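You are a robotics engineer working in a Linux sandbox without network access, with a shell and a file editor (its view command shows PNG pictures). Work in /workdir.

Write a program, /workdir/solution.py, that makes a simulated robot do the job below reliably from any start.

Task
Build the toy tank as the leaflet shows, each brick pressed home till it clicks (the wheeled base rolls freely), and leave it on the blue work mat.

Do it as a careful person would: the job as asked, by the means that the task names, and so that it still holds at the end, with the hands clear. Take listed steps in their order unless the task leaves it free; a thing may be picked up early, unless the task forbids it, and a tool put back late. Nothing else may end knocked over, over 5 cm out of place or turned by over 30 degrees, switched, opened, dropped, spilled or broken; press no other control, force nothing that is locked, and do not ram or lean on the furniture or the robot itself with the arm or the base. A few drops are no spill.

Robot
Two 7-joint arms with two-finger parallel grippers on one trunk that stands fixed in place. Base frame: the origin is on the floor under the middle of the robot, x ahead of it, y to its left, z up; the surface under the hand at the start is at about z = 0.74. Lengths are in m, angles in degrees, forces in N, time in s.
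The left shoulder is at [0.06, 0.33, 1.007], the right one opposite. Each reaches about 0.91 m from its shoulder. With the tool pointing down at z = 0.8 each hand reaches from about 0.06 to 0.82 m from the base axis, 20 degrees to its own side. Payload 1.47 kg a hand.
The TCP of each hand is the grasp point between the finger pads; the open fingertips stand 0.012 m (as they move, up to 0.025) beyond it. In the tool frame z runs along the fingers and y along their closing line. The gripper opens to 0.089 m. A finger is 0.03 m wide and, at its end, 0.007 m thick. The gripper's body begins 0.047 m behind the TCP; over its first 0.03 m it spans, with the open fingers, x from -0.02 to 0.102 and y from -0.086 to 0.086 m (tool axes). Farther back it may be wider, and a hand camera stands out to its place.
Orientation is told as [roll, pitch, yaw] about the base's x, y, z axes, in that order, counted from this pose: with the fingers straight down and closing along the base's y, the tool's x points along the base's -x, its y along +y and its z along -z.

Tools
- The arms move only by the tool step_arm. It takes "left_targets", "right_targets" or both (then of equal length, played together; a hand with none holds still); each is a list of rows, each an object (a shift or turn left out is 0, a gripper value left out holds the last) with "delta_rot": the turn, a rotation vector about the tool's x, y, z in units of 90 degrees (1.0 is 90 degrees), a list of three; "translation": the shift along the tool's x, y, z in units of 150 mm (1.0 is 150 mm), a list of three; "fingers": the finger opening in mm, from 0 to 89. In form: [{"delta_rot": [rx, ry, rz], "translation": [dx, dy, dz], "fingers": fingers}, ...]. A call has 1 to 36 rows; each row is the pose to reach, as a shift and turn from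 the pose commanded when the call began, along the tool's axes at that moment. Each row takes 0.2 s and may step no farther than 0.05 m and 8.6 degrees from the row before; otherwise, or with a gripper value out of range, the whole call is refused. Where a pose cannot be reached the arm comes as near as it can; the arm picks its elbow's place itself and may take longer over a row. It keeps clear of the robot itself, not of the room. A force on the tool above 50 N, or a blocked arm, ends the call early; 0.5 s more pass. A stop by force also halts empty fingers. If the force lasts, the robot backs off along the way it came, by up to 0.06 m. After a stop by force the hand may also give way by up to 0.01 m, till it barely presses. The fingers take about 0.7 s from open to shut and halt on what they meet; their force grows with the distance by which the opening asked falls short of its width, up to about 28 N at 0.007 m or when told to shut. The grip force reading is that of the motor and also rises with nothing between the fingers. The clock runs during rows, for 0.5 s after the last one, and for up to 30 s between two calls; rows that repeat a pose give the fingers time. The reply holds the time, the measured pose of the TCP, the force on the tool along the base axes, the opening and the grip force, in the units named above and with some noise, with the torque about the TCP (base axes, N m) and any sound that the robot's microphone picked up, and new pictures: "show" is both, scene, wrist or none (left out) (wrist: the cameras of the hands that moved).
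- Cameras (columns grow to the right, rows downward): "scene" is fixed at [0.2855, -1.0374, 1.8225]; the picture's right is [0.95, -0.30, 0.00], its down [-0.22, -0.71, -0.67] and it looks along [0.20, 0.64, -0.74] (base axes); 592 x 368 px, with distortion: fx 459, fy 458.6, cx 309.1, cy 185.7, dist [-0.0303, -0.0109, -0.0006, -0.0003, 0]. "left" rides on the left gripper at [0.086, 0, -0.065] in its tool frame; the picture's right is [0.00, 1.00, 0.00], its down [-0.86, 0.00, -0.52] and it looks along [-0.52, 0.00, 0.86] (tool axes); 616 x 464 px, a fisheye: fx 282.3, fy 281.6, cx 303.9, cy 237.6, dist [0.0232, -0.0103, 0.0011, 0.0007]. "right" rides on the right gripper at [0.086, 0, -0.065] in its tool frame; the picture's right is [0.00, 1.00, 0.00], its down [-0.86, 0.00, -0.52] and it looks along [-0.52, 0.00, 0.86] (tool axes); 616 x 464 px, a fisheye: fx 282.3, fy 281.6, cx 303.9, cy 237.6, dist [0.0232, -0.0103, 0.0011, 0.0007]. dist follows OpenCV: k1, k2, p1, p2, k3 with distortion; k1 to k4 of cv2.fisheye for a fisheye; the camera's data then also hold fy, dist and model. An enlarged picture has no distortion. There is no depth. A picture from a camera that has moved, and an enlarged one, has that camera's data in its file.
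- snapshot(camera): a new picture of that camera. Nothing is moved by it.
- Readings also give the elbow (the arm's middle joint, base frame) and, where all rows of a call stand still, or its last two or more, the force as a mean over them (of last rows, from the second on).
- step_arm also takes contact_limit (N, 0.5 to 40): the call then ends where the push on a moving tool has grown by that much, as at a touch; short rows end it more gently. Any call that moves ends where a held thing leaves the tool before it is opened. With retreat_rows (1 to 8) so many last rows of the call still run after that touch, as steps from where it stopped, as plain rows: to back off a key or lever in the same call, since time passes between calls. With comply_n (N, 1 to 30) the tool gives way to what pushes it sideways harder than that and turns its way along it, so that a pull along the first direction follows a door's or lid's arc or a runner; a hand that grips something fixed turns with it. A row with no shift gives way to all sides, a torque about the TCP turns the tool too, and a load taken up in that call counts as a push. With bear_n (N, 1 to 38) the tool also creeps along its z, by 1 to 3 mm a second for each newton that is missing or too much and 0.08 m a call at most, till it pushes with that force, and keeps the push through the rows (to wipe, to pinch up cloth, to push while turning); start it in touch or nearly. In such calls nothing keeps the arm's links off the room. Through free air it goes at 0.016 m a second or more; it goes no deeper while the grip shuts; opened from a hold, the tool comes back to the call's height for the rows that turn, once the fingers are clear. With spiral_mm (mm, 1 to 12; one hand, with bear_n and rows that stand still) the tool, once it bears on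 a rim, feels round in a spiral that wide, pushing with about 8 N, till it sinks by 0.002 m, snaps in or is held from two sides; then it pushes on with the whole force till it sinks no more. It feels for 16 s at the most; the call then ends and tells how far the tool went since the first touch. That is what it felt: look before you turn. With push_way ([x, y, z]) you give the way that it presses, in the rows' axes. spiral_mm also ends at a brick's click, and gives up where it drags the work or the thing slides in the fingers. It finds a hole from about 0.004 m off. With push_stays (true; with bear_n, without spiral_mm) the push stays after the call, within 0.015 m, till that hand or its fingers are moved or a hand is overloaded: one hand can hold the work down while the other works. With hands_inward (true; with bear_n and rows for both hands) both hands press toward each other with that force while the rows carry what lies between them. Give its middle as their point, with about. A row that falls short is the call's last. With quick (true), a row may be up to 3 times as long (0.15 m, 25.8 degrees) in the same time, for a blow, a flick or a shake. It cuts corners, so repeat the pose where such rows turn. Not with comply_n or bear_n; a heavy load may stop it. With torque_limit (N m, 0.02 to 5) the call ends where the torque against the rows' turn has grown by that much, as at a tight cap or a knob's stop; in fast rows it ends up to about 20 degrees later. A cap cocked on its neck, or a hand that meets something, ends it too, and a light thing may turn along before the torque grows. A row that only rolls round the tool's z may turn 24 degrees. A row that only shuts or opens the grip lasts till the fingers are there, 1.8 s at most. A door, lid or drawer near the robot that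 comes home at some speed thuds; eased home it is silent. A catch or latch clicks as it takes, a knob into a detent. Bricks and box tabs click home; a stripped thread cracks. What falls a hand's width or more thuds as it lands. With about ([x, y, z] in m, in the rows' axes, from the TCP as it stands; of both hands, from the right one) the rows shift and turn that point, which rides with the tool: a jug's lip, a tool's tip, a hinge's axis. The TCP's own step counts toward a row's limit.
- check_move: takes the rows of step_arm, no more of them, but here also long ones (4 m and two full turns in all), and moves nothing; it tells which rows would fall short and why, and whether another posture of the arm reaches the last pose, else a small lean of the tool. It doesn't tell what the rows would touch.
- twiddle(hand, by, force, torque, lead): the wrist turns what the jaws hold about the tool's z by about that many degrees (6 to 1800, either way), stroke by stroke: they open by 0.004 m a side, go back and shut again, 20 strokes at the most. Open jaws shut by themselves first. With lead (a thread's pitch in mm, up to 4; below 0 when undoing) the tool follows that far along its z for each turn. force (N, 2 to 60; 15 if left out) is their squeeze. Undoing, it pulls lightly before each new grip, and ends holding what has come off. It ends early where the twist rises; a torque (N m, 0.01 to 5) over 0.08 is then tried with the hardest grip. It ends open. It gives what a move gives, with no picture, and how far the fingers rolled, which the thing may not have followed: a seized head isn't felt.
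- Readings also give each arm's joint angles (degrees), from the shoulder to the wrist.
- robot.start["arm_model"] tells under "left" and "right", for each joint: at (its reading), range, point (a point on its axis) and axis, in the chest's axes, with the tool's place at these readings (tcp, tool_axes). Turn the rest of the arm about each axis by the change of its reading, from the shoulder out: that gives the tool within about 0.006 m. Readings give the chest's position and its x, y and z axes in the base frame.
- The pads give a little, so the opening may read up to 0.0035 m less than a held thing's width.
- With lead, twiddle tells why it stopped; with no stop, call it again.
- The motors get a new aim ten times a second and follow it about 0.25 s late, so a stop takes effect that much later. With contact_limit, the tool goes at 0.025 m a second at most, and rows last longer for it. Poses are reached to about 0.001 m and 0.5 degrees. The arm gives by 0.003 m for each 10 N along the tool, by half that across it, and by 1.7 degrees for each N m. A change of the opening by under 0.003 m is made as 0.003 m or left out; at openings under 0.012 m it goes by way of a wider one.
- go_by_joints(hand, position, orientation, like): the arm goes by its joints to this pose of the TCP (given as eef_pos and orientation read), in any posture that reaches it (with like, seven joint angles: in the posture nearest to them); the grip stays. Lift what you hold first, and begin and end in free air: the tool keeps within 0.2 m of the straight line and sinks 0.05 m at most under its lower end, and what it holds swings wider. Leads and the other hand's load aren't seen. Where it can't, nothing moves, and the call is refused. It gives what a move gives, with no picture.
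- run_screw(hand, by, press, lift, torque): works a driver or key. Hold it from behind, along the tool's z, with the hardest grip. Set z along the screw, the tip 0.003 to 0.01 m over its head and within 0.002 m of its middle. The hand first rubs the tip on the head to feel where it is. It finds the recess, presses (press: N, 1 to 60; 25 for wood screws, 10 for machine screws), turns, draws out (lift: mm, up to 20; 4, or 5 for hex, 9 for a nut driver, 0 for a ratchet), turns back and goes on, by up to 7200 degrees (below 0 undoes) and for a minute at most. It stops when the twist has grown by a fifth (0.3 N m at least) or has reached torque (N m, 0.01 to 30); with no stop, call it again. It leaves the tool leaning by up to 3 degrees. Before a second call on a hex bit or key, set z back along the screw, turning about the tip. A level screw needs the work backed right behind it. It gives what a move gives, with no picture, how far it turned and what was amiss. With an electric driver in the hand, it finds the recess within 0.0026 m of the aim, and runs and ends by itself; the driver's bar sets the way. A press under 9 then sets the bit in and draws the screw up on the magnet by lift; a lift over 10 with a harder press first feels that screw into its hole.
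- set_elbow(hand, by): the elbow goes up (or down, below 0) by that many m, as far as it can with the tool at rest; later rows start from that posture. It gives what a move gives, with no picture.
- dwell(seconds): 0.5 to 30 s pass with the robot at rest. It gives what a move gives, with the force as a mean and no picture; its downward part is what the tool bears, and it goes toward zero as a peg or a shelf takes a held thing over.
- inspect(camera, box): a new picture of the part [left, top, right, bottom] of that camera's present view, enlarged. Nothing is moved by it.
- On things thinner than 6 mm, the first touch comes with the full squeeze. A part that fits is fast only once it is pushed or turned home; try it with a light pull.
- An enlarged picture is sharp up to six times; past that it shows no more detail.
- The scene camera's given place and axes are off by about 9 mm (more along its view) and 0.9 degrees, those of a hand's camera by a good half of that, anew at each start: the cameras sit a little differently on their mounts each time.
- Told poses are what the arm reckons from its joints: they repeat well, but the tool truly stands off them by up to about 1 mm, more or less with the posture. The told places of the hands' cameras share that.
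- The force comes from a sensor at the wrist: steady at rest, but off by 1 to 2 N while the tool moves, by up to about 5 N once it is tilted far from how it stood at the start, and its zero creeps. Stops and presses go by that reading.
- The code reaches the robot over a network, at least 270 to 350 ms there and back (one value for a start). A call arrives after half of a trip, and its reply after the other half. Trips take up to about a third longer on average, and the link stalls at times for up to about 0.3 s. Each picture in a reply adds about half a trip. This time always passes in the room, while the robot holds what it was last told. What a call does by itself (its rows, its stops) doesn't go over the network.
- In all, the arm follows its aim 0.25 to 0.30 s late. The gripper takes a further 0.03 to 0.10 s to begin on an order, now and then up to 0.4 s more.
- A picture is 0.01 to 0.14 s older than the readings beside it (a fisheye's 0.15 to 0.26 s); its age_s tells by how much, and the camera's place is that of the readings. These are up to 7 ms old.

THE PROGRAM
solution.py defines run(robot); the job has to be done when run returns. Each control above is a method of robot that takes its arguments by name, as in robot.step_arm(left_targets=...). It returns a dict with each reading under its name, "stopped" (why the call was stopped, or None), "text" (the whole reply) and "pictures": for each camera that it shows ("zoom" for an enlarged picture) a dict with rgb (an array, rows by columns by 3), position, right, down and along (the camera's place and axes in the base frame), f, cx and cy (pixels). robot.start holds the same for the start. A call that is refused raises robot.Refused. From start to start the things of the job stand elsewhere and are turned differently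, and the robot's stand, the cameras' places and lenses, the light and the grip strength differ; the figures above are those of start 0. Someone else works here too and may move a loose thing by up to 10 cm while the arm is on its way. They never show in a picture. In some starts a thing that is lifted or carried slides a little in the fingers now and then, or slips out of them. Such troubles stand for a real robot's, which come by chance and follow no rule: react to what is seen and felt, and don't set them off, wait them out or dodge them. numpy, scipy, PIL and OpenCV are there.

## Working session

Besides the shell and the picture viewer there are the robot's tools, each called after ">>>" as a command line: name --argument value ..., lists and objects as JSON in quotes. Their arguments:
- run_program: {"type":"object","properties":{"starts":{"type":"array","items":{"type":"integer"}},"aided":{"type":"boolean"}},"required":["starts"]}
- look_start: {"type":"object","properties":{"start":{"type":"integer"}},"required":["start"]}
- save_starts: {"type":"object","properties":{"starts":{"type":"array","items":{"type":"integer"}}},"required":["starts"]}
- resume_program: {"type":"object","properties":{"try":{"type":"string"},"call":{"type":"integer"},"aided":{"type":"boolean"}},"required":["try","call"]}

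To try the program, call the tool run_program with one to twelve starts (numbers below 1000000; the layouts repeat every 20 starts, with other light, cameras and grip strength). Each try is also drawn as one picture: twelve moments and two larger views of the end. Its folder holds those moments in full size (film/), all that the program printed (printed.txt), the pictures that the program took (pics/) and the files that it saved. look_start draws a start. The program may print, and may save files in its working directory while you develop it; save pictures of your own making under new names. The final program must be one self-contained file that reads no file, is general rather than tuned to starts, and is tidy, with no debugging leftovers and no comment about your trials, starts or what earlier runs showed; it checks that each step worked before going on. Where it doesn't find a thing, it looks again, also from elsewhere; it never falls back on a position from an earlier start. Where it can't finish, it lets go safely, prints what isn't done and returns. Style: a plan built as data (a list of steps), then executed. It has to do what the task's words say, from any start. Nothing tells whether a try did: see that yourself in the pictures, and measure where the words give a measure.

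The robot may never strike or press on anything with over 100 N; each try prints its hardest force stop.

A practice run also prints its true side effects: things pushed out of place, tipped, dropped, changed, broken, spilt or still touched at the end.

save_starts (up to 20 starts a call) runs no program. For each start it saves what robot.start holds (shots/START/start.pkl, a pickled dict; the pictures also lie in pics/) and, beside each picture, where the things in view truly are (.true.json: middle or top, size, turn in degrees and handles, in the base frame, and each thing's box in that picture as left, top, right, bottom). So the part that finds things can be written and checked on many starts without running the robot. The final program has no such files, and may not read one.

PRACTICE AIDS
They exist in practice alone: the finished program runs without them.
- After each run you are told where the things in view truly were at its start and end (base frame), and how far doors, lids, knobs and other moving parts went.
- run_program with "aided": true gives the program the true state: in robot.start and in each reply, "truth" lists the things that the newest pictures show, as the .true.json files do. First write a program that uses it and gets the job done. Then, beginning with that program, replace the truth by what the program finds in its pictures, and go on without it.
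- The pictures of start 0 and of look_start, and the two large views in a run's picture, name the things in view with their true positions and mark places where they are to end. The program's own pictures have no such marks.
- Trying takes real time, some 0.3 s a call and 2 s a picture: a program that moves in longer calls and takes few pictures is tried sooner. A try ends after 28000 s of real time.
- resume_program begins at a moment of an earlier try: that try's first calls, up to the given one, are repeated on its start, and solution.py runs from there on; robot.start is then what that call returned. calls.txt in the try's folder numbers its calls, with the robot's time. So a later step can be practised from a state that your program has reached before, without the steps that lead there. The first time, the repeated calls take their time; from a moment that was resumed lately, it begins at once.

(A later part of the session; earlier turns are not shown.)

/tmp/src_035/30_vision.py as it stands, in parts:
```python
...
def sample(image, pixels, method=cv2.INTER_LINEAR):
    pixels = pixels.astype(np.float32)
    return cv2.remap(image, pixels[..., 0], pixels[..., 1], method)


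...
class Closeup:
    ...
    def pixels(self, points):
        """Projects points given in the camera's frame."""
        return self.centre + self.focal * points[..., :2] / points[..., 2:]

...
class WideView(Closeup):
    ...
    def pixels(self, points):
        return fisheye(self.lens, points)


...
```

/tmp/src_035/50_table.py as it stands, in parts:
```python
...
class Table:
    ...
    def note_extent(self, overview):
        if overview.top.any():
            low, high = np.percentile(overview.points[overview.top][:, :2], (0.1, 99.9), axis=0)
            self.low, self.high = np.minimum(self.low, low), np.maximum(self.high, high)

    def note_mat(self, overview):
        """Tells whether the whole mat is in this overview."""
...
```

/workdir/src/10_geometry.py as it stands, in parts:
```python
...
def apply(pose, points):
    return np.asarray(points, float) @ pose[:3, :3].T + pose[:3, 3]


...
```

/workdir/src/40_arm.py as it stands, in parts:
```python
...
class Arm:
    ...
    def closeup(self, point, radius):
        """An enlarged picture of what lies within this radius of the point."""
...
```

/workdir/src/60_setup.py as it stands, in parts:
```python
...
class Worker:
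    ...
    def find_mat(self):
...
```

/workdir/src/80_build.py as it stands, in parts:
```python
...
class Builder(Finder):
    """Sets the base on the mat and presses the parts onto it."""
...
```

```bash
cd /workdir; cat src/80_build.py
```

```text
# --------------------------------------------------------------------------------------- building

SIGHT_HEIGHT = 31.0
FEEL_FORCE = 4.0
TRIES = 8


class Builder(Finder):
    """Sets the base on the mat and presses the parts onto it."""

    def __init__(self, robot):
        super().__init__(robot)
        self.tank, self.done = None, []
        self.placed, self.clicks_before = None, 0

    def take_stock(self):
        self.survey()
        self.look_at_strange()

    def choose_site(self):
        """A place on the mat where the tank's wheels roll across the right arm's reach."""
        table, arm = self.table, self.right
        parts = [cKDTree(thing.outline()[:, :2]) for thing in table.things if thing.kind is not BASE]
        body = grid(np.linspace(-72, 72, 10), np.linspace(-48, 48, 7)).reshape(-1, 3)
        best = None
        for x, y, _ in grid(np.arange(-60, 31, 10), np.arange(-60, 61, 10)).reshape(-1, 3) + table.mat[:3, 3]:
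            for side in (-90, 90):
                pose = frame((x, y, table.height + MAT_THICKNESS), arm.azimuth((x, y)) + side)
                points = apply(pose, body)
                hands = [pose @ frame((along, 0, 55), yaw) for along in (-56, 56) for yaw in (0, -side + 180, 180)]
                if table.inside_mat(points).min() > 8 and min(clearance(hand, WIDEST, table.leaflet) for hand in hands) > 12:
                    gaps = np.array([part.query(points[:, :2])[0].min() for part in parts])
                    cost = (100 * (gaps < 15).sum() + 20 * (gaps < 60).sum() + 0.5 * abs(arm.distance((x, y)) - 440)
                            - min(table.inside_mat(points).min(), 18))
                    if best is None or cost < best[0]:
                        best = cost, pose
        if best is None:
            raise Trouble('there is no room on the mat')
        table.site = Thing(tank_after(PLAN), best[1])
        dbg_log('site', table.site.xy - table.mat[:2, 3], yaw_of(best[1]), self.right.distance(table.site.xy), best[0])  # DBG

    def in_the_way(self):
        """The loose parts that lie on the site, or that the tank would shut in."""
        table = self.table
        outline = table.site.outline()
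        site = cKDTree(outline[:, :2])
        found = []
        for thing in table.things:
            gap = site.query(thing.outline()[:, :2])[0].min()
            if thing.kind.model and thing.kind is not BASE and (gap < 15 or gap < 110 and not any(
                    best_grasp(arm, thing, any_grips(thing.kind), outline) for arm in (self.right, self.left))):
                found.append(thing)
        return found

    def grips_for(self, step):
        """The step's grips with which the right hand reaches the part's place on the tank."""
        slot = (self.tank or self.table.site).pose @ step.slot
        grips = [Grip(step.kind, step.across, step.offset, step.tips, turn) for turn in (0, 180)]
        grips = [grip for grip in grips if abs(self.right.posture(slot @ grip.hand())[1] - 180) < 140
                 and clearance(slot @ grip.hand(), grip.width + 10, self.table.leaflet) > 0]
        if not grips:
            raise Trouble(f'the hand does not reach the place of the {step.kind.name}')
        return grips

    def clear_site(self):
        for _ in range(8):
            for thing in self.in_the_way()[:1]:
                self.shift(thing, self.grips_for(next(step for step in PLAN if step.kind is thing.kind)))

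    def set_base(self):
        table, arm = self.table, self.right
        self.choose_site()
        self.clear_site()
        self.fetch(any_grips(BASE))
        poses = [table.site.pose, table.site.pose @ frame(yaw=180)]
        pose = min(poses, key=lambda pose: abs(arm.posture(pose @ inv(arm.load.pose))[1] - arm.posture(arm.aim)[1]))
        self.tank = Thing(tank_after([]), self.put_down(arm, pose).pose @ inv(pose) @ table.site.pose)
        table.things.append(self.tank)
        table.stock[0] = self.tank.kind

    def view_of(self, step):
        """A picture of the tank, with the step's place on it in the middle."""
        pose = self.tank.pose
        return self.right.closeup(0.6 * (pose @ step.slot)[:3, 3] + 0.4 * apply(pose, (0, 0, DECK_HEIGHT)) + (0, 0, 10), 80)

    def sight(self, step):
        """Finds the tank, and the part in the hand, in one picture."""
        tank, load, hand = self.tank, self.right.load, self.right.pose
        view = self.view_of(step)
        self.find_load(view)
        self.find_tank(view, [(hand @ load.pose, load.shape)])
        dbg_draw(view, [(hand @ load.pose, load.shape), (tank.pose, tank.shape)], 'sight')  # DBG

    def find_load(self, view):
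        """Finds the part in the fingers: where it was before or, if it has slid, higher or lower and leaning."""
        load = self.right.load
        blockers = [(self.tank.pose, self.tank.shape)]
        twist = 0.02 if load.kind.peg else 3 if load.kind.round else 0.5

        def fit(pitch, sideways, slides, prior):
            shifts = np.array(list(product(np.arange(-sideways, sideways + 0.1, 0.75), [0], slides))) @ view.hand[:3, :3].T
            start = inv(view.hand) @ view.search([view.hand @ about(load.pose, (0, 0, 0, 0, pitch, 0))], load.shape, shifts, blockers)
            x, share = adjust([(view, load.shape, blockers, lambda x: (view.camera, view.hand @ about(start, x)))], prior)
            return share, about(start, x)

        unmoved = fit(0, 4.5, [0], (3, 1, 0.25, 0.3, 1.5, twist))
        sideways, prior = (0, 0.3) if load.kind.round else (3, 2)
        slid = max((fit(pitch, sideways, range(-11, 7), (prior, 1, 3, 0.3, 3, twist)) for pitch in range(-9, 10, 3)), key=lambda fit: fit[0])
        for share, pose in (unmoved, slid): dbg_log('  load', pose[:3, 3] - load.pose[:3, 3], params(pose @ inv(load.pose))[3:], share)  # DBG
        lead = -0.08 if abs(unmoved[1][0, 3] - load.pose[0, 3]) > 1.8 else 0.2 if load.kind.peg else 0.08
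        share, pose = slid if slid[0] > unmoved[0] + lead else unmoved
        if share < FAIR_FIT:
            raise Trouble(f'the {load.kind.name} sits askew in the fingers')
        load.pose = pose

    def find_tank(self, view, blockers=()):
        tank = self.tank
        blockers = [*blockers, *self.table.neighbours(tank.xy, tank)]
        shifts = grid(np.arange(-40, 40.1, 1), np.arange(-5, 5.1, 1)).reshape(-1, 3) @ tank.pose[:3, :3].T
        pose = view.search([tank.pose @ frame(yaw=turn) for turn in (0, -1.5, 1.5, -3, 3)], tank.shape, shifts, blockers)
        level = self.table.stands_level(tank)
        pose, share = view.refine(pose, tank.shape, (9, 9, 0.25, 0.02, 0.02, 3) if level else (9, 9, 1, 1, 1, 3), blockers)
        dbg_log('  tank', params(inv(tank.pose) @ pose), share)  # DBG
        if share < 0.5:
            self.table.lose(tank)
            raise Trouble('the tank is not where it was', tank.xy)
        tank.pose = frame((*pose[:2, 3], self.table.ground(pose[:2, 3])), yaw_of(pose)) if level else pose

    def hand_at(self, step, shift):
        """The hand's pose that holds the part at this shift from its place on the tank."""
        return self.tank.pose @ step.slot @ frame(shift) @ inv(self.right.load.pose)

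    def miss(self, step):
        """Where the held part is, from its place on the tank."""
        return params(inv(self.tank.pose @ step.slot) @ self.right.pose @ self.right.load.pose)

    def line_up(self, step, dodge):
        """Lowers the part to just over its studs, and tells whether the way was free."""
        arm, top = self.right, max(step.rests)
        aim = (inv(self.tank.pose) @ arm.aim)[:2, :2] @ dodge + (0.25 * step.ledge, 0.35 * arm.inward() @ self.tank.pose[:3, 1])
        aside = np.add(aim, np.multiply(step.side, 1.5))
        for height in (22, 14, top + 3):
            if not arm.grope(self.hand_at(step, (*aside, height))):
                dbg_log('  early touch', self.miss(step))  # DBG
                return False
            dbg_log('    lower', self.miss(step), arm.force)  # DBG
        arm.grope(self.hand_at(step, (*aim, top + 2)))
        dbg_log('    lined', self.miss(step), arm.force)  # DBG
        return True

    def seat(self, step):
        """Presses the held part onto its studs, and tells whether it went onto them."""
        arm, clicks = self.right, self.right.clicks
        across = self.tank.pose[:3, 1] * np.sign(arm.inward() @ self.tank.pose[:3, 1])
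        heights = []
        for force, sway in ((FEEL_FORCE, None), (FEEL_FORCE, 2.4 * across), (0.7 * step.force, None), (step.force, None)):
            arm.bear(force, sway)
            heights.append(self.miss(step)[2])
            dbg_log('    bear', force, self.miss(step), arm.force @ self.tank.pose[:3, :3], arm.clicks - clicks)  # DBG
            if arm.clicks > clicks or heights[-1] < -3:
                break
        arm.ease()
        dbg_log('  eased', self.miss(step), arm.force @ self.tank.pose[:3, :3])  # DBG
        if arm.clicks > clicks:
            return True
        if heights[0] - heights[-1] < 0.4 + 0.03 * step.force:
            if self.holds_fast(step):
                return True
            felt = min((rest - 0.1 - 0.012 * step.force - heights[-1] for rest in step.rests), key=abs)
            arm.load.pose = raised(arm.load.pose, felt)
            return False
        self.sight(step)
        dbg_log('  seen', self.miss(step))  # DBG
        return self.miss(step)[2] < 3.2 and norm(self.miss(step)[:2]) < 1.8 or self.holds_fast(step)

    def holds_fast(self, step):
        """Tries the held part with a light pull. If the tank comes up with it, that is set down again."""
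        arm, tank, down = self.right, self.tank, self.right.aim
        arm.move(raised(down, 6), step=2)
        view = self.view_of(step)
        blockers = [(arm.pose @ arm.load.pose, arm.load.shape)]
        shifts = np.array(list(product(np.arange(-4, 4.1), np.arange(-4, 4.1), range(7)))) @ tank.pose[:3, :3].T
        pose = view.search([tank.pose @ frame(pitch=pitch) for pitch in (0, -2, 2)], tank.shape, shifts, blockers)
        pose, share = view.refine(pose, tank.shape, (9, 9, 5, 2, 3, 3), blockers)
        rise = (pose @ step.slot - tank.pose @ step.slot)[2, 3]
        dbg_log('  pull', rise, params(inv(tank.pose) @ pose), share)  # DBG
        if rise < 2.7 and share > FAIR_FIT:
            return False
        arm.move(down, step=2)
        return True

    def insert(self, step):
        """Puts the held part on its studs and lets go."""
        arm = self.right
        above = (*np.multiply(step.side, 3), SIGHT_HEIGHT)
        self.go(arm, self.hand_at(step, above))
        dbg_checkpoint(self, PLAN.index(step), 'h%02d' % PLAN.index(step))  # DBG
        for dodge in (0, 0), (0, 0), (0.6, 0), (-0.6, 0), (0, 0.5), (0, -0.5):
            self.sight(step)
            self.clicks_before = arm.clicks
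            if self.line_up(step, dodge):
                self.placed = step
                if self.seat(step):
                    arm.load = None
                    if not step.kind.peg:
                        self.roll_back()
                    arm.grip(arm.opening + 9)
                    arm.move(raised(arm.aim, 32))
                    return
                self.placed = None
            arm.move(raised(arm.aim, 6), self.hand_at(step, above))
        raise Trouble(f'the {step.kind.name} did not find its studs')

    def roll_back(self):
        """Rolls the tank, by the part just put on, back to its site if it has strayed and the way is free."""
        arm, tank = self.right, self.tank
        ahead = tank.pose[:2, 0]
        way = ahead * ((self.table.site.xy - tank.xy) @ ahead)
        others = cKDTree(self.table.obstacles(tank)[:, :2])
        if norm(way) > 8 and all(others.query(tank.outline()[:, :2] + share * way)[0].min() > 4 for share in (0.3, 0.6, 1)):
            dbg_log('  roll back', way)  # DBG
            arm.move(shifted(arm.aim, way), step=4)
            tank.pose = shifted(tank.pose, way)

    def gap(self, step):
        """How far the part on the tank stands above its place."""
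        tank, shape = self.tank, step.kind.shape
        view = self.right.closeup((tank.pose @ step.slot)[:3, 3], 80)
        self.find_tank(view, [(tank.pose @ step.slot, shape)])
        slot, blockers = tank.pose @ step.slot, [(tank.pose, tank.shape)]
        pose = view.search([slot], shape, np.outer(np.arange(-1, 6, 0.5), (0, 0, 1)), blockers)
        pose, share = view.refine(pose, shape, (0.02, 0.02, 3, 1, 1, 0.02), blockers)
        dbg_log('  check', params(inv(slot) @ pose), share)  # DBG
        dbg_draw(view, [(pose, shape), (tank.pose, tank.shape)], 'check')  # DBG
        if share < FAIR_FIT:
            self.give_up_on(step, 'is not in its place')
        return pose[2, 3] - slot[2, 3]

    def give_up_on(self, step, why):
        """Counts a part that was put on the tank as dropped there."""
        self.placed = None
        place = self.table.dropped[step.kind] = (self.tank.pose @ step.slot)[:2, 3]
        raise Trouble(f'the {step.kind.name} {why}', place)

    def push_home(self, step, share):
        """Presses on the part's studs with the shut fingers, that share of the way from its middle to an end."""
        arm, tank, kind = self.right, self.tank, step.kind
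        top = tank.pose @ step.slot @ frame((0, 0, kind.height + STUD_HEIGHT + finger_depth(0)))
        x = -8 if kind.period == 360 else -np.clip(step.slot[0, 3] / 40, -1.2, 1.2) * (kind.half[0] > 10)
        y = step.offset if kind.peg else 0
        spot = np.array([x, y, 0.0])
        spot[kind.half.argmax()] += share * (min(kind.half.max(), 32) - 8)
        hand = frame(apply(top, spot), yaw_of(arm.aim))
        arm.move(raised(hand, 12), fingers=0)
        arm.grip(0)
        arm.move(raised(hand, 6))
        clicks = arm.clicks
        for force in (4, 9) if kind.peg else (4, 12, 20, 26, 32, 38):
            arm.bear(force)
            dbg_log('    push', force, params(inv(hand) @ arm.pose), arm.force @ tank.pose[:3, :3], arm.clicks - clicks)  # DBG
            if arm.clicks > clicks:
                break
        arm.ease()
        arm.move(raised(arm.aim, 8), step=2)
        arm.move(raised(hand, 30), fingers=50)

    def add(self, step):
        """Fetches a part and presses it home."""
        arm, table = self.right, self.table
        dbg_log('STEP', PLAN.index(step), step.kind.name)  # DBG
        self.tank = self.find(self.tank.kind)
        if self.placed:
            hand = self.tank.pose @ step.slot @ self.grips_for(step)[0].hand()
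            self.go(arm, raised(hand, step.kind.height + 30), 50)
        else:
            if not arm.load:
                self.bring_back()
                self.fetch(self.grips_for(step))
                self.tank = self.find(self.tank.kind)
            self.insert(step)
        for share in (0, 0.6, -0.6, 0, None):
            if self.gap(step) < 1.6 and arm.clicks > self.clicks_before:
                break
            if share is None:
                self.give_up_on(step, 'did not click home')
            self.push_home(step, share)
        self.placed, self.clicks_before = None, arm.clicks
        self.done.append(step)
        table.stock.remove(step.kind)
        table.stock[0] = self.tank.kind = tank_after(self.done)

    def on_mat(self):
        return self.table.inside_mat(self.tank.feet()).min() > 0

    def reach_down(self, kind, pose, hold, width):
        """Takes hold of the tank, or of a part on it, which is at this pose in the tank's frame."""
        arm, tank = self.right, self.tank
        self.go(arm, raised(tank.pose @ pose @ hold, LOOK_HEIGHT), width + 9)
        self.find_tank(arm.closeup(apply(tank.pose, (0, 0, 50)), 90))
        hand = tank.pose @ pose @ hold
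        arm.move(raised(hand, 30))
        if not arm.grope(hand) and arm.pose[2, 3] > hand[2, 3] + 2.5:
            raise Trouble(f'the fingers did not get down beside the {kind.name}', tank.xy)
        self.take_hold(arm, kind, hand, hold, width)

    def bring_back(self):
        """Carries the tank back to its site if it has been moved, and there is something to hold it by."""
        arm, table, site = self.right, self.table, self.table.site
        off = params(inv(self.tank.pose) @ site.pose)
        if self.on_mat() and abs(off[1]) < 30 and abs(wrap(off[5], 180)) < 20:
            return
        if abs(off[5]) > 90:
            site.pose = site.pose @ frame(yaw=180)
        self.clear_site()
        tank = self.tank = self.find(self.tank.kind)
        holds = [(grip.hand(), grip.width) for grip in any_grips(BASE)]
        for step, turn in product(reversed(self.done), (0, 180)):
            if not step.kind.peg:
                grip = Grip(step.kind, step.across, step.offset, step.tips + 1, turn)
                holds.append((step.slot @ grip.hand(), grip.width))
        for hold, width in holds:
            hands = tank.pose @ hold, site.pose @ hold
            if (all(map(arm.reaches, hands)) and clearance(hands[0], width + 9, table.obstacles()) > 0.9
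                    and clearance(hands[1], width + 9, table.obstacles(tank)) > 3):
                dbg_log('bring back', off, params(hold), width)  # DBG
                self.reach_down(tank.kind, frame(), hold, width)
                table.things.remove(tank)
                arm.move(raised(arm.aim, CARRY_HEIGHT))
                self.tank = self.put_down(arm, site.pose)
                table.things.append(self.tank)
                return

    def finish(self):
        """Makes sure that the tank stands on the mat, and takes the hand away."""
        self.look_at(self.tank.xy)
        self.tank = self.find(self.tank.kind)
        if not self.on_mat():
            self.bring_back()
            raise Trouble('the tank was not on the mat')
        self.park(self.right)

    def free_hand(self, arm):
        """Lifts a hand clear, and sets down what it holds. A part that is on its studs is left there."""
        table = self.table
        arm.ease()
        if arm.load and arm.opening < 8:
            dbg_log('LOST', arm.load.kind.name, arm.pose[:3, 3], 'after', arm.link.reply['time'] - DBG['gripped'][0], arm.pose[:3, 3] - DBG['gripped'][1], 'to tank', self.tank and norm(self.tank.xy - arm.pose[:2, 3]))  # DBG
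            table.dropped[arm.load.kind], arm.load = arm.pose[:2, 3], None
        if arm.load and self.placed:
            arm.load = None
            arm.grip(arm.opening + 9)
        arm.move(raised(arm.aim, np.clip(table.height + 150 - arm.aim[2, 3], 0, 55)))
        if arm.load:
            self.set_aside(arm)

    def let_go(self, arm):
        """Frees a hand. If its part cannot be carried off, that is lowered and let go where it is."""
        for _ in range(3):
            with suppress(Trouble):
                self.free_hand(arm)
                if arm.failed_trips < 2:
                    return
        if arm.load:
            arm.touch((arm.aim[2, 3] - self.table.height, 4))
            self.table.dropped[arm.load.kind], arm.load = arm.pose[:2, 3], None
            arm.grip(arm.opening + 12)
            self.free_hand(arm)
        else:
            arm.unwind()

    def regrip(self, thing):
        """Takes up the next part again if it lies at its place, and leaves it if it sticks. Tells whether it lay there."""
        arm, kind = self.right, thing.kind
        if self.tank is None or [step.kind for step in PLAN[len(self.done):][:1]] != [kind]:
            return False
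        step, self.tank = PLAN[len(self.done)], self.find(self.tank.kind)
        off = inv(self.tank.pose @ step.slot) @ thing.pose
        twist = 0 if kind.peg else wrap(yaw_of(off), kind.period)
        if norm(off[:2, 3]) > 3 or off[2, 3] > 8 or tilt_of(off) > 6 or abs(twist) > 5:
            return False
        dbg_log('regrip', params(off))  # DBG
        grip = self.grips_for(step)[0]
        self.table.things = [other for other in self.table.things if other is not thing]
        self.reach_down(kind, step.slot @ frame(off[:3, 3], twist), grip.hand(), grip.width)
        del self.table.dropped[kind]
        self.placed = step
        if self.holds_fast(step):
            self.free_hand(arm)
        else:
            self.placed = None
            arm.move(raised(arm.aim, SIGHT_HEIGHT - 10))
        return True

    def recover(self, trouble):
        """Frees the hands after a trouble, looks at where it happened, and gathers what was dropped."""
        for arm in list(self.out):
            self.let_go(arm)
        for place in [place for place in (trouble.place, *self.table.dropped.values()) if place is not None]:
            self.look_at(place)
        for kind in list(self.table.dropped):
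            if not self.regrip(self.find(kind)):
                self.standing(kind)

    def attempt(self, job):
        """Does a job, and tries again after each trouble. Returns the last trouble if it is not done."""
        trouble = None
        for _ in range(TRIES):
            try:
                if trouble:
                    self.recover(trouble)
                job()
                return None
            except Trouble as new:
                trouble = new
            except (ValueError, cv2.error) as error:
                dbg_log('ERROR', __import__('traceback').format_exc())  # DBG
                trouble = Trouble(f'a picture could not be made out ({error})')
            dbg_log('TROUBLE', trouble)  # DBG
        return trouble


def run(robot):
    builder = Builder(robot)
    jobs = [('find the table, the mat and the leaflet', builder.get_bearings),
            ('find the parts', builder.take_stock),
            ('set the wheeled base on the mat', builder.set_base),
            *[(f'press on a {step.kind.name} (picture {step.panel})', partial(builder.add, step)) for step in PLAN],
            ('leave the tank on the mat', builder.finish)]
    for number, (_, job) in enumerate(jobs):
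        dbg_checkpoint(builder, number - 3) if number > 1 else None  # DBG
        trouble = builder.attempt(job)
        if trouble:
            for arm in list(builder.out):
                with suppress(Trouble):
                    builder.let_go(arm)
                    builder.park(arm)
            print(f'Stopped, because {trouble}. Not done:', *[what for what, _ in jobs[number:]], sep='\n  ')
            dbg_log('GAVE UP', trouble)  # DBG
            return
    print(f'The tank stands on the mat, and all {len(PLAN)} parts clicked home.')
```

```bash
cd /workdir; ls dev; cat dev/build.py; cat dev/t_drop.py; cat dev/t_go.py; cat /tmp/tests.py; ls runs/035_start31 | head -50
```

```text
arm.py
base.py
build.py
cmp.py
colours.py
debug.py
ed.py
fk.py
geo.py
lg.sh
lt.sh
mk.sh
mont.py
names.py
off.py
plan_sim.py
pushes.py
raw.py
sum.sh
t_bear.py
t_drop.py
t_elbow.py
t_first.py
t_go.py
t_spiral.py
t_survey.py
t_vern.py
tries.py
"""build.py [final] [ck.pkl] [extra.py]: joins src/*.py into solution.py; 'final' strips the debug lines."""
import sys, glob, re, base64
final = 'final' in sys.argv[1:]
text = ''.join(open(f).read() for f in sorted(glob.glob('/workdir/src/*.py')))
if final:
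    text = re.sub(r'[^\n]*# DBG<.*?# DBG>\n', '', text, flags=re.S)
    text = re.sub(r'[^\n]*# DBG\n', '', text)
else:
    text += open('/workdir/dev/debug.py').read()
    for f in sys.argv[1:]:
        if f.endswith('.pkl'): text += '\nimport base64\nCK = base64.b64decode(%r)\n' % base64.b64encode(open(f, 'rb').read())
        else: text += '\n' + open(f).read()
compile(text, 'solution.py', 'exec')
open('/workdir/solution.py', 'w').write(text)
def dbg_let_fall(w, pitch, height, move=(0, 0)):
    arm = w.right
    spot = w.free_spot(arm, arm.aim, arm.load, arm.opening, lambda p: True)
    hand = raised(spot @ inv(arm.load.pose), height)
    options = [frame(hand[:3, 3] - (0, 0, 24), yaw_of(hand) + turn) @ frame(pitch=pitch) @ frame((0, 0, 24)) for turn in range(0, 360, 30)]
    options = [g for g in options if arm.reaches(g) and abs(arm.posture(g)[1] - 180) < 140 and arm.stretch(g) < 580 and clearance(g, 60, w.table.obstacles()) > 15]
    if not options: pitch, options = 0, [hand]
    goal = min(options, key=lambda g: abs(g[:3, 2] @ arm.inward()))
    w.go(arm, goal)
    end = shifted(arm.aim, move)
    arm.play(line(arm.aim, end, 22) + [end] * 2, arm.opening + 25)
    arm.grip(0)
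    raise Trouble('TEST the held thing left the tool')
def run(robot):
    w, n = dbg_restore(robot)
    for kind, pitch, height, move in TESTS:
        state = {}
        def job():
            if not state:
                dbg_log('TEST', kind.name, pitch, height, move)
                step = next(s for s in PLAN if s.kind is kind)
                grips = w.grips_for(step) if abs(pitch) < 1 else [g for g in any_grips(kind) if g.pitch == 0 and g.skew == 0 and g.offset == 0 and (kind.round or g.across == ('x' if kind.half[0] > kind.half[1] else 'y') or kind.half.max() > 35)]
                w.fetch(grips)
                state['go'] = 1
                dbg_let_fall(w, pitch, height, move=move)
            t = w.standing(kind)
            dbg_log('TEST DONE', kind.name, t.pose[:3, 3])
        t = w.attempt(job)
        if t:
            dbg_log('TEST FAILED', t)
            return
run_all = run
def run(robot):
    if 'CK' not in globals(): return run_all(robot)
    w, n = dbg_restore(robot)
    jobs = ([w.set_base] if n < 0 else []) + [partial(w.add, s) for s in PLAN[max(n, 0):]] + [w.finish]
    for job in jobs:
        t = w.attempt(job)
        if t: dbg_log('GAVE UP', t); return
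TESTS = [(GREY_PEG, 0, 50, (0, 90)), (YELLOW_PEG, 50, 25, (0, 0)), (BLACK_PEG, 50, 25, (0, 0)), (BARREL, 55, 40, (0, 0)), (BROWN_DRUM, 58, 40, (0, 0)), (LIME_BRICK, 58, 60, (0, 0))]
calls.txt
ck132.pkl
ck143.pkl
ck162.pkl
ck190.pkl
ck198.pkl
ck227.pkl
ck235.pkl
ck265.pkl
ck274.pkl
ck289.pkl
ck315.pkl
ck329.pkl
ck339.pkl
ck353.pkl
ck362.pkl
ck373.pkl
ck381.pkl
ck392.pkl
ck400.pkl
ck411.pkl
ck420.pkl
ck434.pkl
ck443.pkl
ck470.pkl
ck496.pkl
ck509.pkl
ck519.pkl
ck533.pkl
ck543.pkl
ck557.pkl
ck565.pkl
ck577.pkl
ck585.pkl
ck599.pkl
ck607.pkl
ck622.pkl
ck631.pkl
ck643.pkl
ck655.pkl
ck669.pkl
film
film.png
log.txt
o003.jpg
o012.jpg
o029.jpg
o031.jpg
o036.jpg
o042.jpg
```

```bash
cd /workdir; cat dev/debug.py; cat dev/off.py; cat dev/sum.sh dev/lg.sh dev/lt.sh; ls runs | awk -F_ '{print $1}' | uniq -c | tr '\n' ' '
```

```text
import pickle, time
np.set_printoptions(precision=2, suppress=True, linewidth=200)
DBG = dict(log=None, n=0, pics=[], t0=time.time(), link=None)
def dbg_log(*a):
    if DBG['log'] is None: DBG['log'] = open('log.txt', 'w')
    t = DBG['link'].reply['time'] if DBG['link'] else 0
    print('[%.0f|%.0f]' % (t, time.time() - DBG['t0']), *[('%.2f' % x if isinstance(x, float) else x) for x in a], file=DBG['log'], flush=True)
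def dbg_reply(arm, reply):
    DBG['link'] = arm.link
    extra = [l for l in reply['text'].split('\n') if l and not l.startswith(('left_', 'right_', 'chest', 'time', 'right joints allow', 'left joints allow'))]
    extra = [l for l in extra if 'grown by' not in l and not l.startswith('stops so far')]
    if extra: dbg_log('  reply', arm.side, ' | '.join(extra)[:300])
    if 'out of reach' in reply['text'] or DBG.get('joints'): dbg_log('  joints', np.array(reply[arm.side + '_joint angles']), params(arm.pose), 'twist', arm.posture(arm.pose)[1], np.array(reply[arm.side + '_elbow']) * 1000)
def dbg_picture(arm, what, picture, hand, a, b):
    DBG['n'] += 1
    p = dict(picture); p['rgb'] = cv2.imencode('.png', p['rgb'])[1]
    pickle.dump(dict(side=arm.side, what=what, picture=p, hand=hand, mount=arm.mount, opening=arm.opening, a=a, b=b, t=arm.link.reply['time'], joints=arm.link.reply[arm.side + '_joint angles']), open('p%03d.pkl' % DBG['n'], 'wb'))
def dbg_guess(kind, pose, merit, score, share, shown, light):
    dbg_log('    guess', DBG['n'], kind.name, pose[:3, 3], 'merit %.0f score %.2f share %.2f shown %.0f' % (merit, score, share, shown))
def dbg_found(view, thing):
    dbg_log('  found', DBG['n'], thing and (thing.kind.name, thing.pose[:3, 3], round(yaw_of(thing.pose), 1)))
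def dbg_draw(view, items, name):
    im = np.ascontiguousarray((255 * (view.rgb / 255.) ** 0.6).astype(np.uint8))
    for i, (pose, shape) in enumerate(items):
        others = [it for j, it in enumerate(items) if j != i]
        for u in view.edges(pose, shape, others)[1]:
            cv2.circle(im, tuple(np.round(u * 16).astype(int).tolist()), 9, ((255, 0, 0), (0, 255, 255), (255, 0, 255))[i % 3], -1, cv2.LINE_AA, 4)
    cv2.imwrite('v%03d_%s.jpg' % (DBG['n'], name), im[..., ::-1], [cv2.IMWRITE_JPEG_QUALITY, 93])
def dbg_overview(o, table):
    im = np.clip(o.colours, 0, 255).astype(np.uint8); im[~o.seen] //= 3
    for m, c in ((o.top, (0, 255, 0)), (o.mat, (0, 255, 255))):
        cv2.drawContours(im, cv2.findContours(m.astype(np.uint8), cv2.RETR_LIST, cv2.CHAIN_APPROX_NONE)[0], -1, c, 1)
    for P, c in [(table.leaflet, (255, 0, 255)), (table.strange, (255, 0, 0))] + [(apply(t.pose, t.kind.footprint), (255, 255, 0)) for t in table.things]:
        for u in o.cells(P): cv2.circle(im, tuple(u.round().astype(int).tolist()), 1, c, -1)
    cv2.imwrite('o%03d.jpg' % DBG['n'], im[::-1, ::-1, ::-1])
def dbg_checkpoint(w, n, name=None):
    T = w.table; pack = lambda t: t and (t.kind.name, t.pose)
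    pickle.dump(dict(table={**T.__dict__, 'things': [pack(t) for t in T.things], 'stock': None, 'dropped': {}, 'site': pack(T.site)}, n=n, calls=DBG['calls'],
                     arms={a.side: {k: v for k, v in a.__dict__.items() if k not in ('link', 'load', 'parked')} | dict(load=pack(a.load), out=a in w.out) for a in (w.left, w.right)}),
                open('ck%d.pkl' % DBG['calls'], 'wb'))
    dbg_log('CHECKPOINT', name or n, 'call', DBG['calls'])
def dbg_restore(robot):
    st = pickle.loads(CK); n = st['n']; K = {k.name: k for k in [BASE] + [s.kind for s in PLAN]}; K['tank'] = tank_after(PLAN[:max(n, 0)]); un = lambda p: p and Thing(K[p[0]], p[1])
    w = Builder.__new__(Builder); w.link = Link(robot); w.out = set(); DBG['link'] = w.link; DBG['calls'] = st['calls']
    for side, d in st['arms'].items():
        a = Arm.__new__(Arm); a.__dict__.update(d); a.link = w.link; a.load = un(d['load']); a.failed_trips = 0; a.parked = {side + '_eef_pos': [0.32, 0.545 * (1 if side == 'left' else -1), 1.0], side + '_orientation': [0, 0, 140 * (-1 if side == 'left' else 1)], side + '_joint angles': [0, -18, 30 * (1 if side == 'left' else -1), 127, 0, 69, 0]}; setattr(w, side, a)
        if d['out']: w.out.add(a)
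    T = w.table = Table(); stock = T.stock; T.__dict__.update(st['table'])
    if 'loose' in st['table']: T.things = T.loose + ([('tank', T.tank[1])] if T.tank else []); del T.loose, T.tank
    T.things = [un(p) for p in T.things]; T.site = T.site and Thing(tank_after(PLAN), T.site[1])
    T.stock = stock if n < 0 else [K['tank']] + [s.kind for s in PLAN[n:]]
    w.tank = next((t for t in T.things if t.kind is K['tank']), None); w.placed = None; w.done = PLAN[:max(n, 0)]; w.clicks_before = w.right.clicks; T.dropped = {}
    if 'left_eef_pos' not in w.link.reply: w.link.call('dwell', seconds=0.5)
    return w, n
def dbg_hunt(table, kind, xy):
    pickle.dump(dict(table={**table.__dict__, 'things': [(t.kind.name, t.pose) for t in table.things], 'stock': len(table.stock), 'dropped': {}, 'site': None}, kind=kind.name, xy=xy, n=DBG['n']), open('h%03d.pkl' % DBG['n'], 'wb'))
"""offline helpers: exec(open('dev/off.py').read())"""
import glob,pickle,sys,os,re
exec(''.join(open(f).read() for f in sorted(glob.glob('/workdir/src/*.py'))))
exec(open('/workdir/dev/debug.py').read())
def dbg_log(*a):
    if DBG.get('say'): print(*[('%.2f' % x if isinstance(x, float) else x) for x in a])
def load(f):
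    d=pickle.load(open(f,'rb')); d['picture']['rgb']=cv2.imdecode(d['picture']['rgb'],1); return d
def view_of(d):
    if d['what']=='wide': return Overview(d['picture'],d['hand']@d['mount'],d['a'])
    return (Closeup if d['what']=='zoom' else WideView)(d['picture'],d['hand'],d['hand']@d['mount'],finger_shape(d['opening']))
def pics(run): return sorted(glob.glob(f'{run}/p[0-9]*.pkl'))
KIND={k.name:k for k in [BASE]+[s.kind for s in PLAN]}
class FakeRobot:
    class Refused(Exception): pass
    def __init__(self, start=11): self.start = pickle.load(open(f'/workdir/shots/{start}/start.pkl', 'rb'))
def restore(ck):
    global CK
    CK = open(ck, 'rb').read()
    return dbg_restore(FakeRobot(0))
def hunt_case(run, n):
    h = pickle.load(open(f'/workdir/runs/{run}/h%03d.pkl' % n, 'rb')); T = Table(); T.__dict__.update(h['table'])
    K = dict(KIND); K['tank'] = tank_after(PLAN[:20 - h['table']['stock']])
    T.things = [Thing(K[a], b) for a, b in T.things]
    return [view_of(load(f'/workdir/runs/{run}/p%03d.pkl' % i)) for i in (n - 1, n)], T, K[h['kind']], h['xy']
#!/bin/bash
# sum.sh NNN: troubles of a batch
for d in /workdir/runs/$1_start*; do echo "== $(basename $d) last $(grep STEP $d/log.txt | tail -1 | cut -c1-50) $(tail -1 $d/log.txt | cut -c1-14)"
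grep "TROUBLE\|GAVE\|LOST\|leant\|thud\|out of reach" $d/log.txt | grep -v "TROUBLE.*held thing" | sed 's/^\[\([0-9]*\)|[0-9]*\]/\1/; s/  */ /g; s/; the commanded.*//' | cut -c1-150 | head -${2:-8}; done
#!/bin/bash
# lg.sh RUN [from-pattern]
f=/workdir/runs/$1/log.txt
if [ -n "$2" ]; then sed -n "/$2/,\$p" $f; else cat $f; fi | grep -v "colour\|stopped in row.*as much\|lower\|CHECKP\|guess\|heard: click$" | sed 's/^\[\([0-9]*\)|[0-9]*\]/\1/; s/  */ /g; s/\[ /[/g' | cut -c1-170
#!/bin/bash
# lt.sh RUN [pattern]: short log of a recovery test
/workdir/dev/lg.sh "$@" | grep -v "elbow\|reply.*stopped in\| stray \|found\|table touch\|TROUBLE TEST" | awk '{k=$0; sub(/^[0-9]* /,"",k); if (k!=p) print; p=k}' | head -${3:-40}
      1 002       1 003       1 004       1 005       1 006       1 007       1 008       1 009       1 010       1 011       1 012       1 013       1 014       1 015       8 016       1 017       1 018      10 019       3 020       2 021       1 022       1 023       1 024       1 025       1 026       1 027       1 028       1 029       1 030       1 031       6 032       1 033      12 034       6 035       1 036       1 037       1 038       1 039       1 040 
```

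```bash
cd /workdir; cat > /tmp/t_leaf.py <<'EOF'
def run(robot):
    w = Builder(robot)
    for arm in (w.left, w.right):
        overview = arm.overview(w.table.height)
        w.table.note_extent(overview)
        w.table.note_mat(overview)
    w.find_mat()
    L = w.table.leaflet.reshape(-1, 30, 3)
    o, ex, ez = L[0, -1], (L[0, 0] - L[0, -1]), (L[-1, -1] - L[0, -1])
    u, v = np.meshgrid(np.linspace(0, 1, 1100), np.linspace(1.05, -0.03, 760))
    P = o + u[..., None] * ex + v[..., None] * ez
    out = np.zeros((760, 1100, 3), np.uint8)
    for a in (0.27, 0.73):
        view = w.right.closeup(o + a * ex + 0.45 * ez, 185)
        px = view.pixels(apply(inv(view.camera), P))
        im = sample(view.rgb, px)
        m = np.abs(u - a) < 0.28
        m &= im.any(2)
        out[m] = im[m]
    cv2.imwrite('leaf.png', out[..., ::-1])
EOF
python dev/build.py /tmp/t_leaf.py
```

```text
(no output)
```

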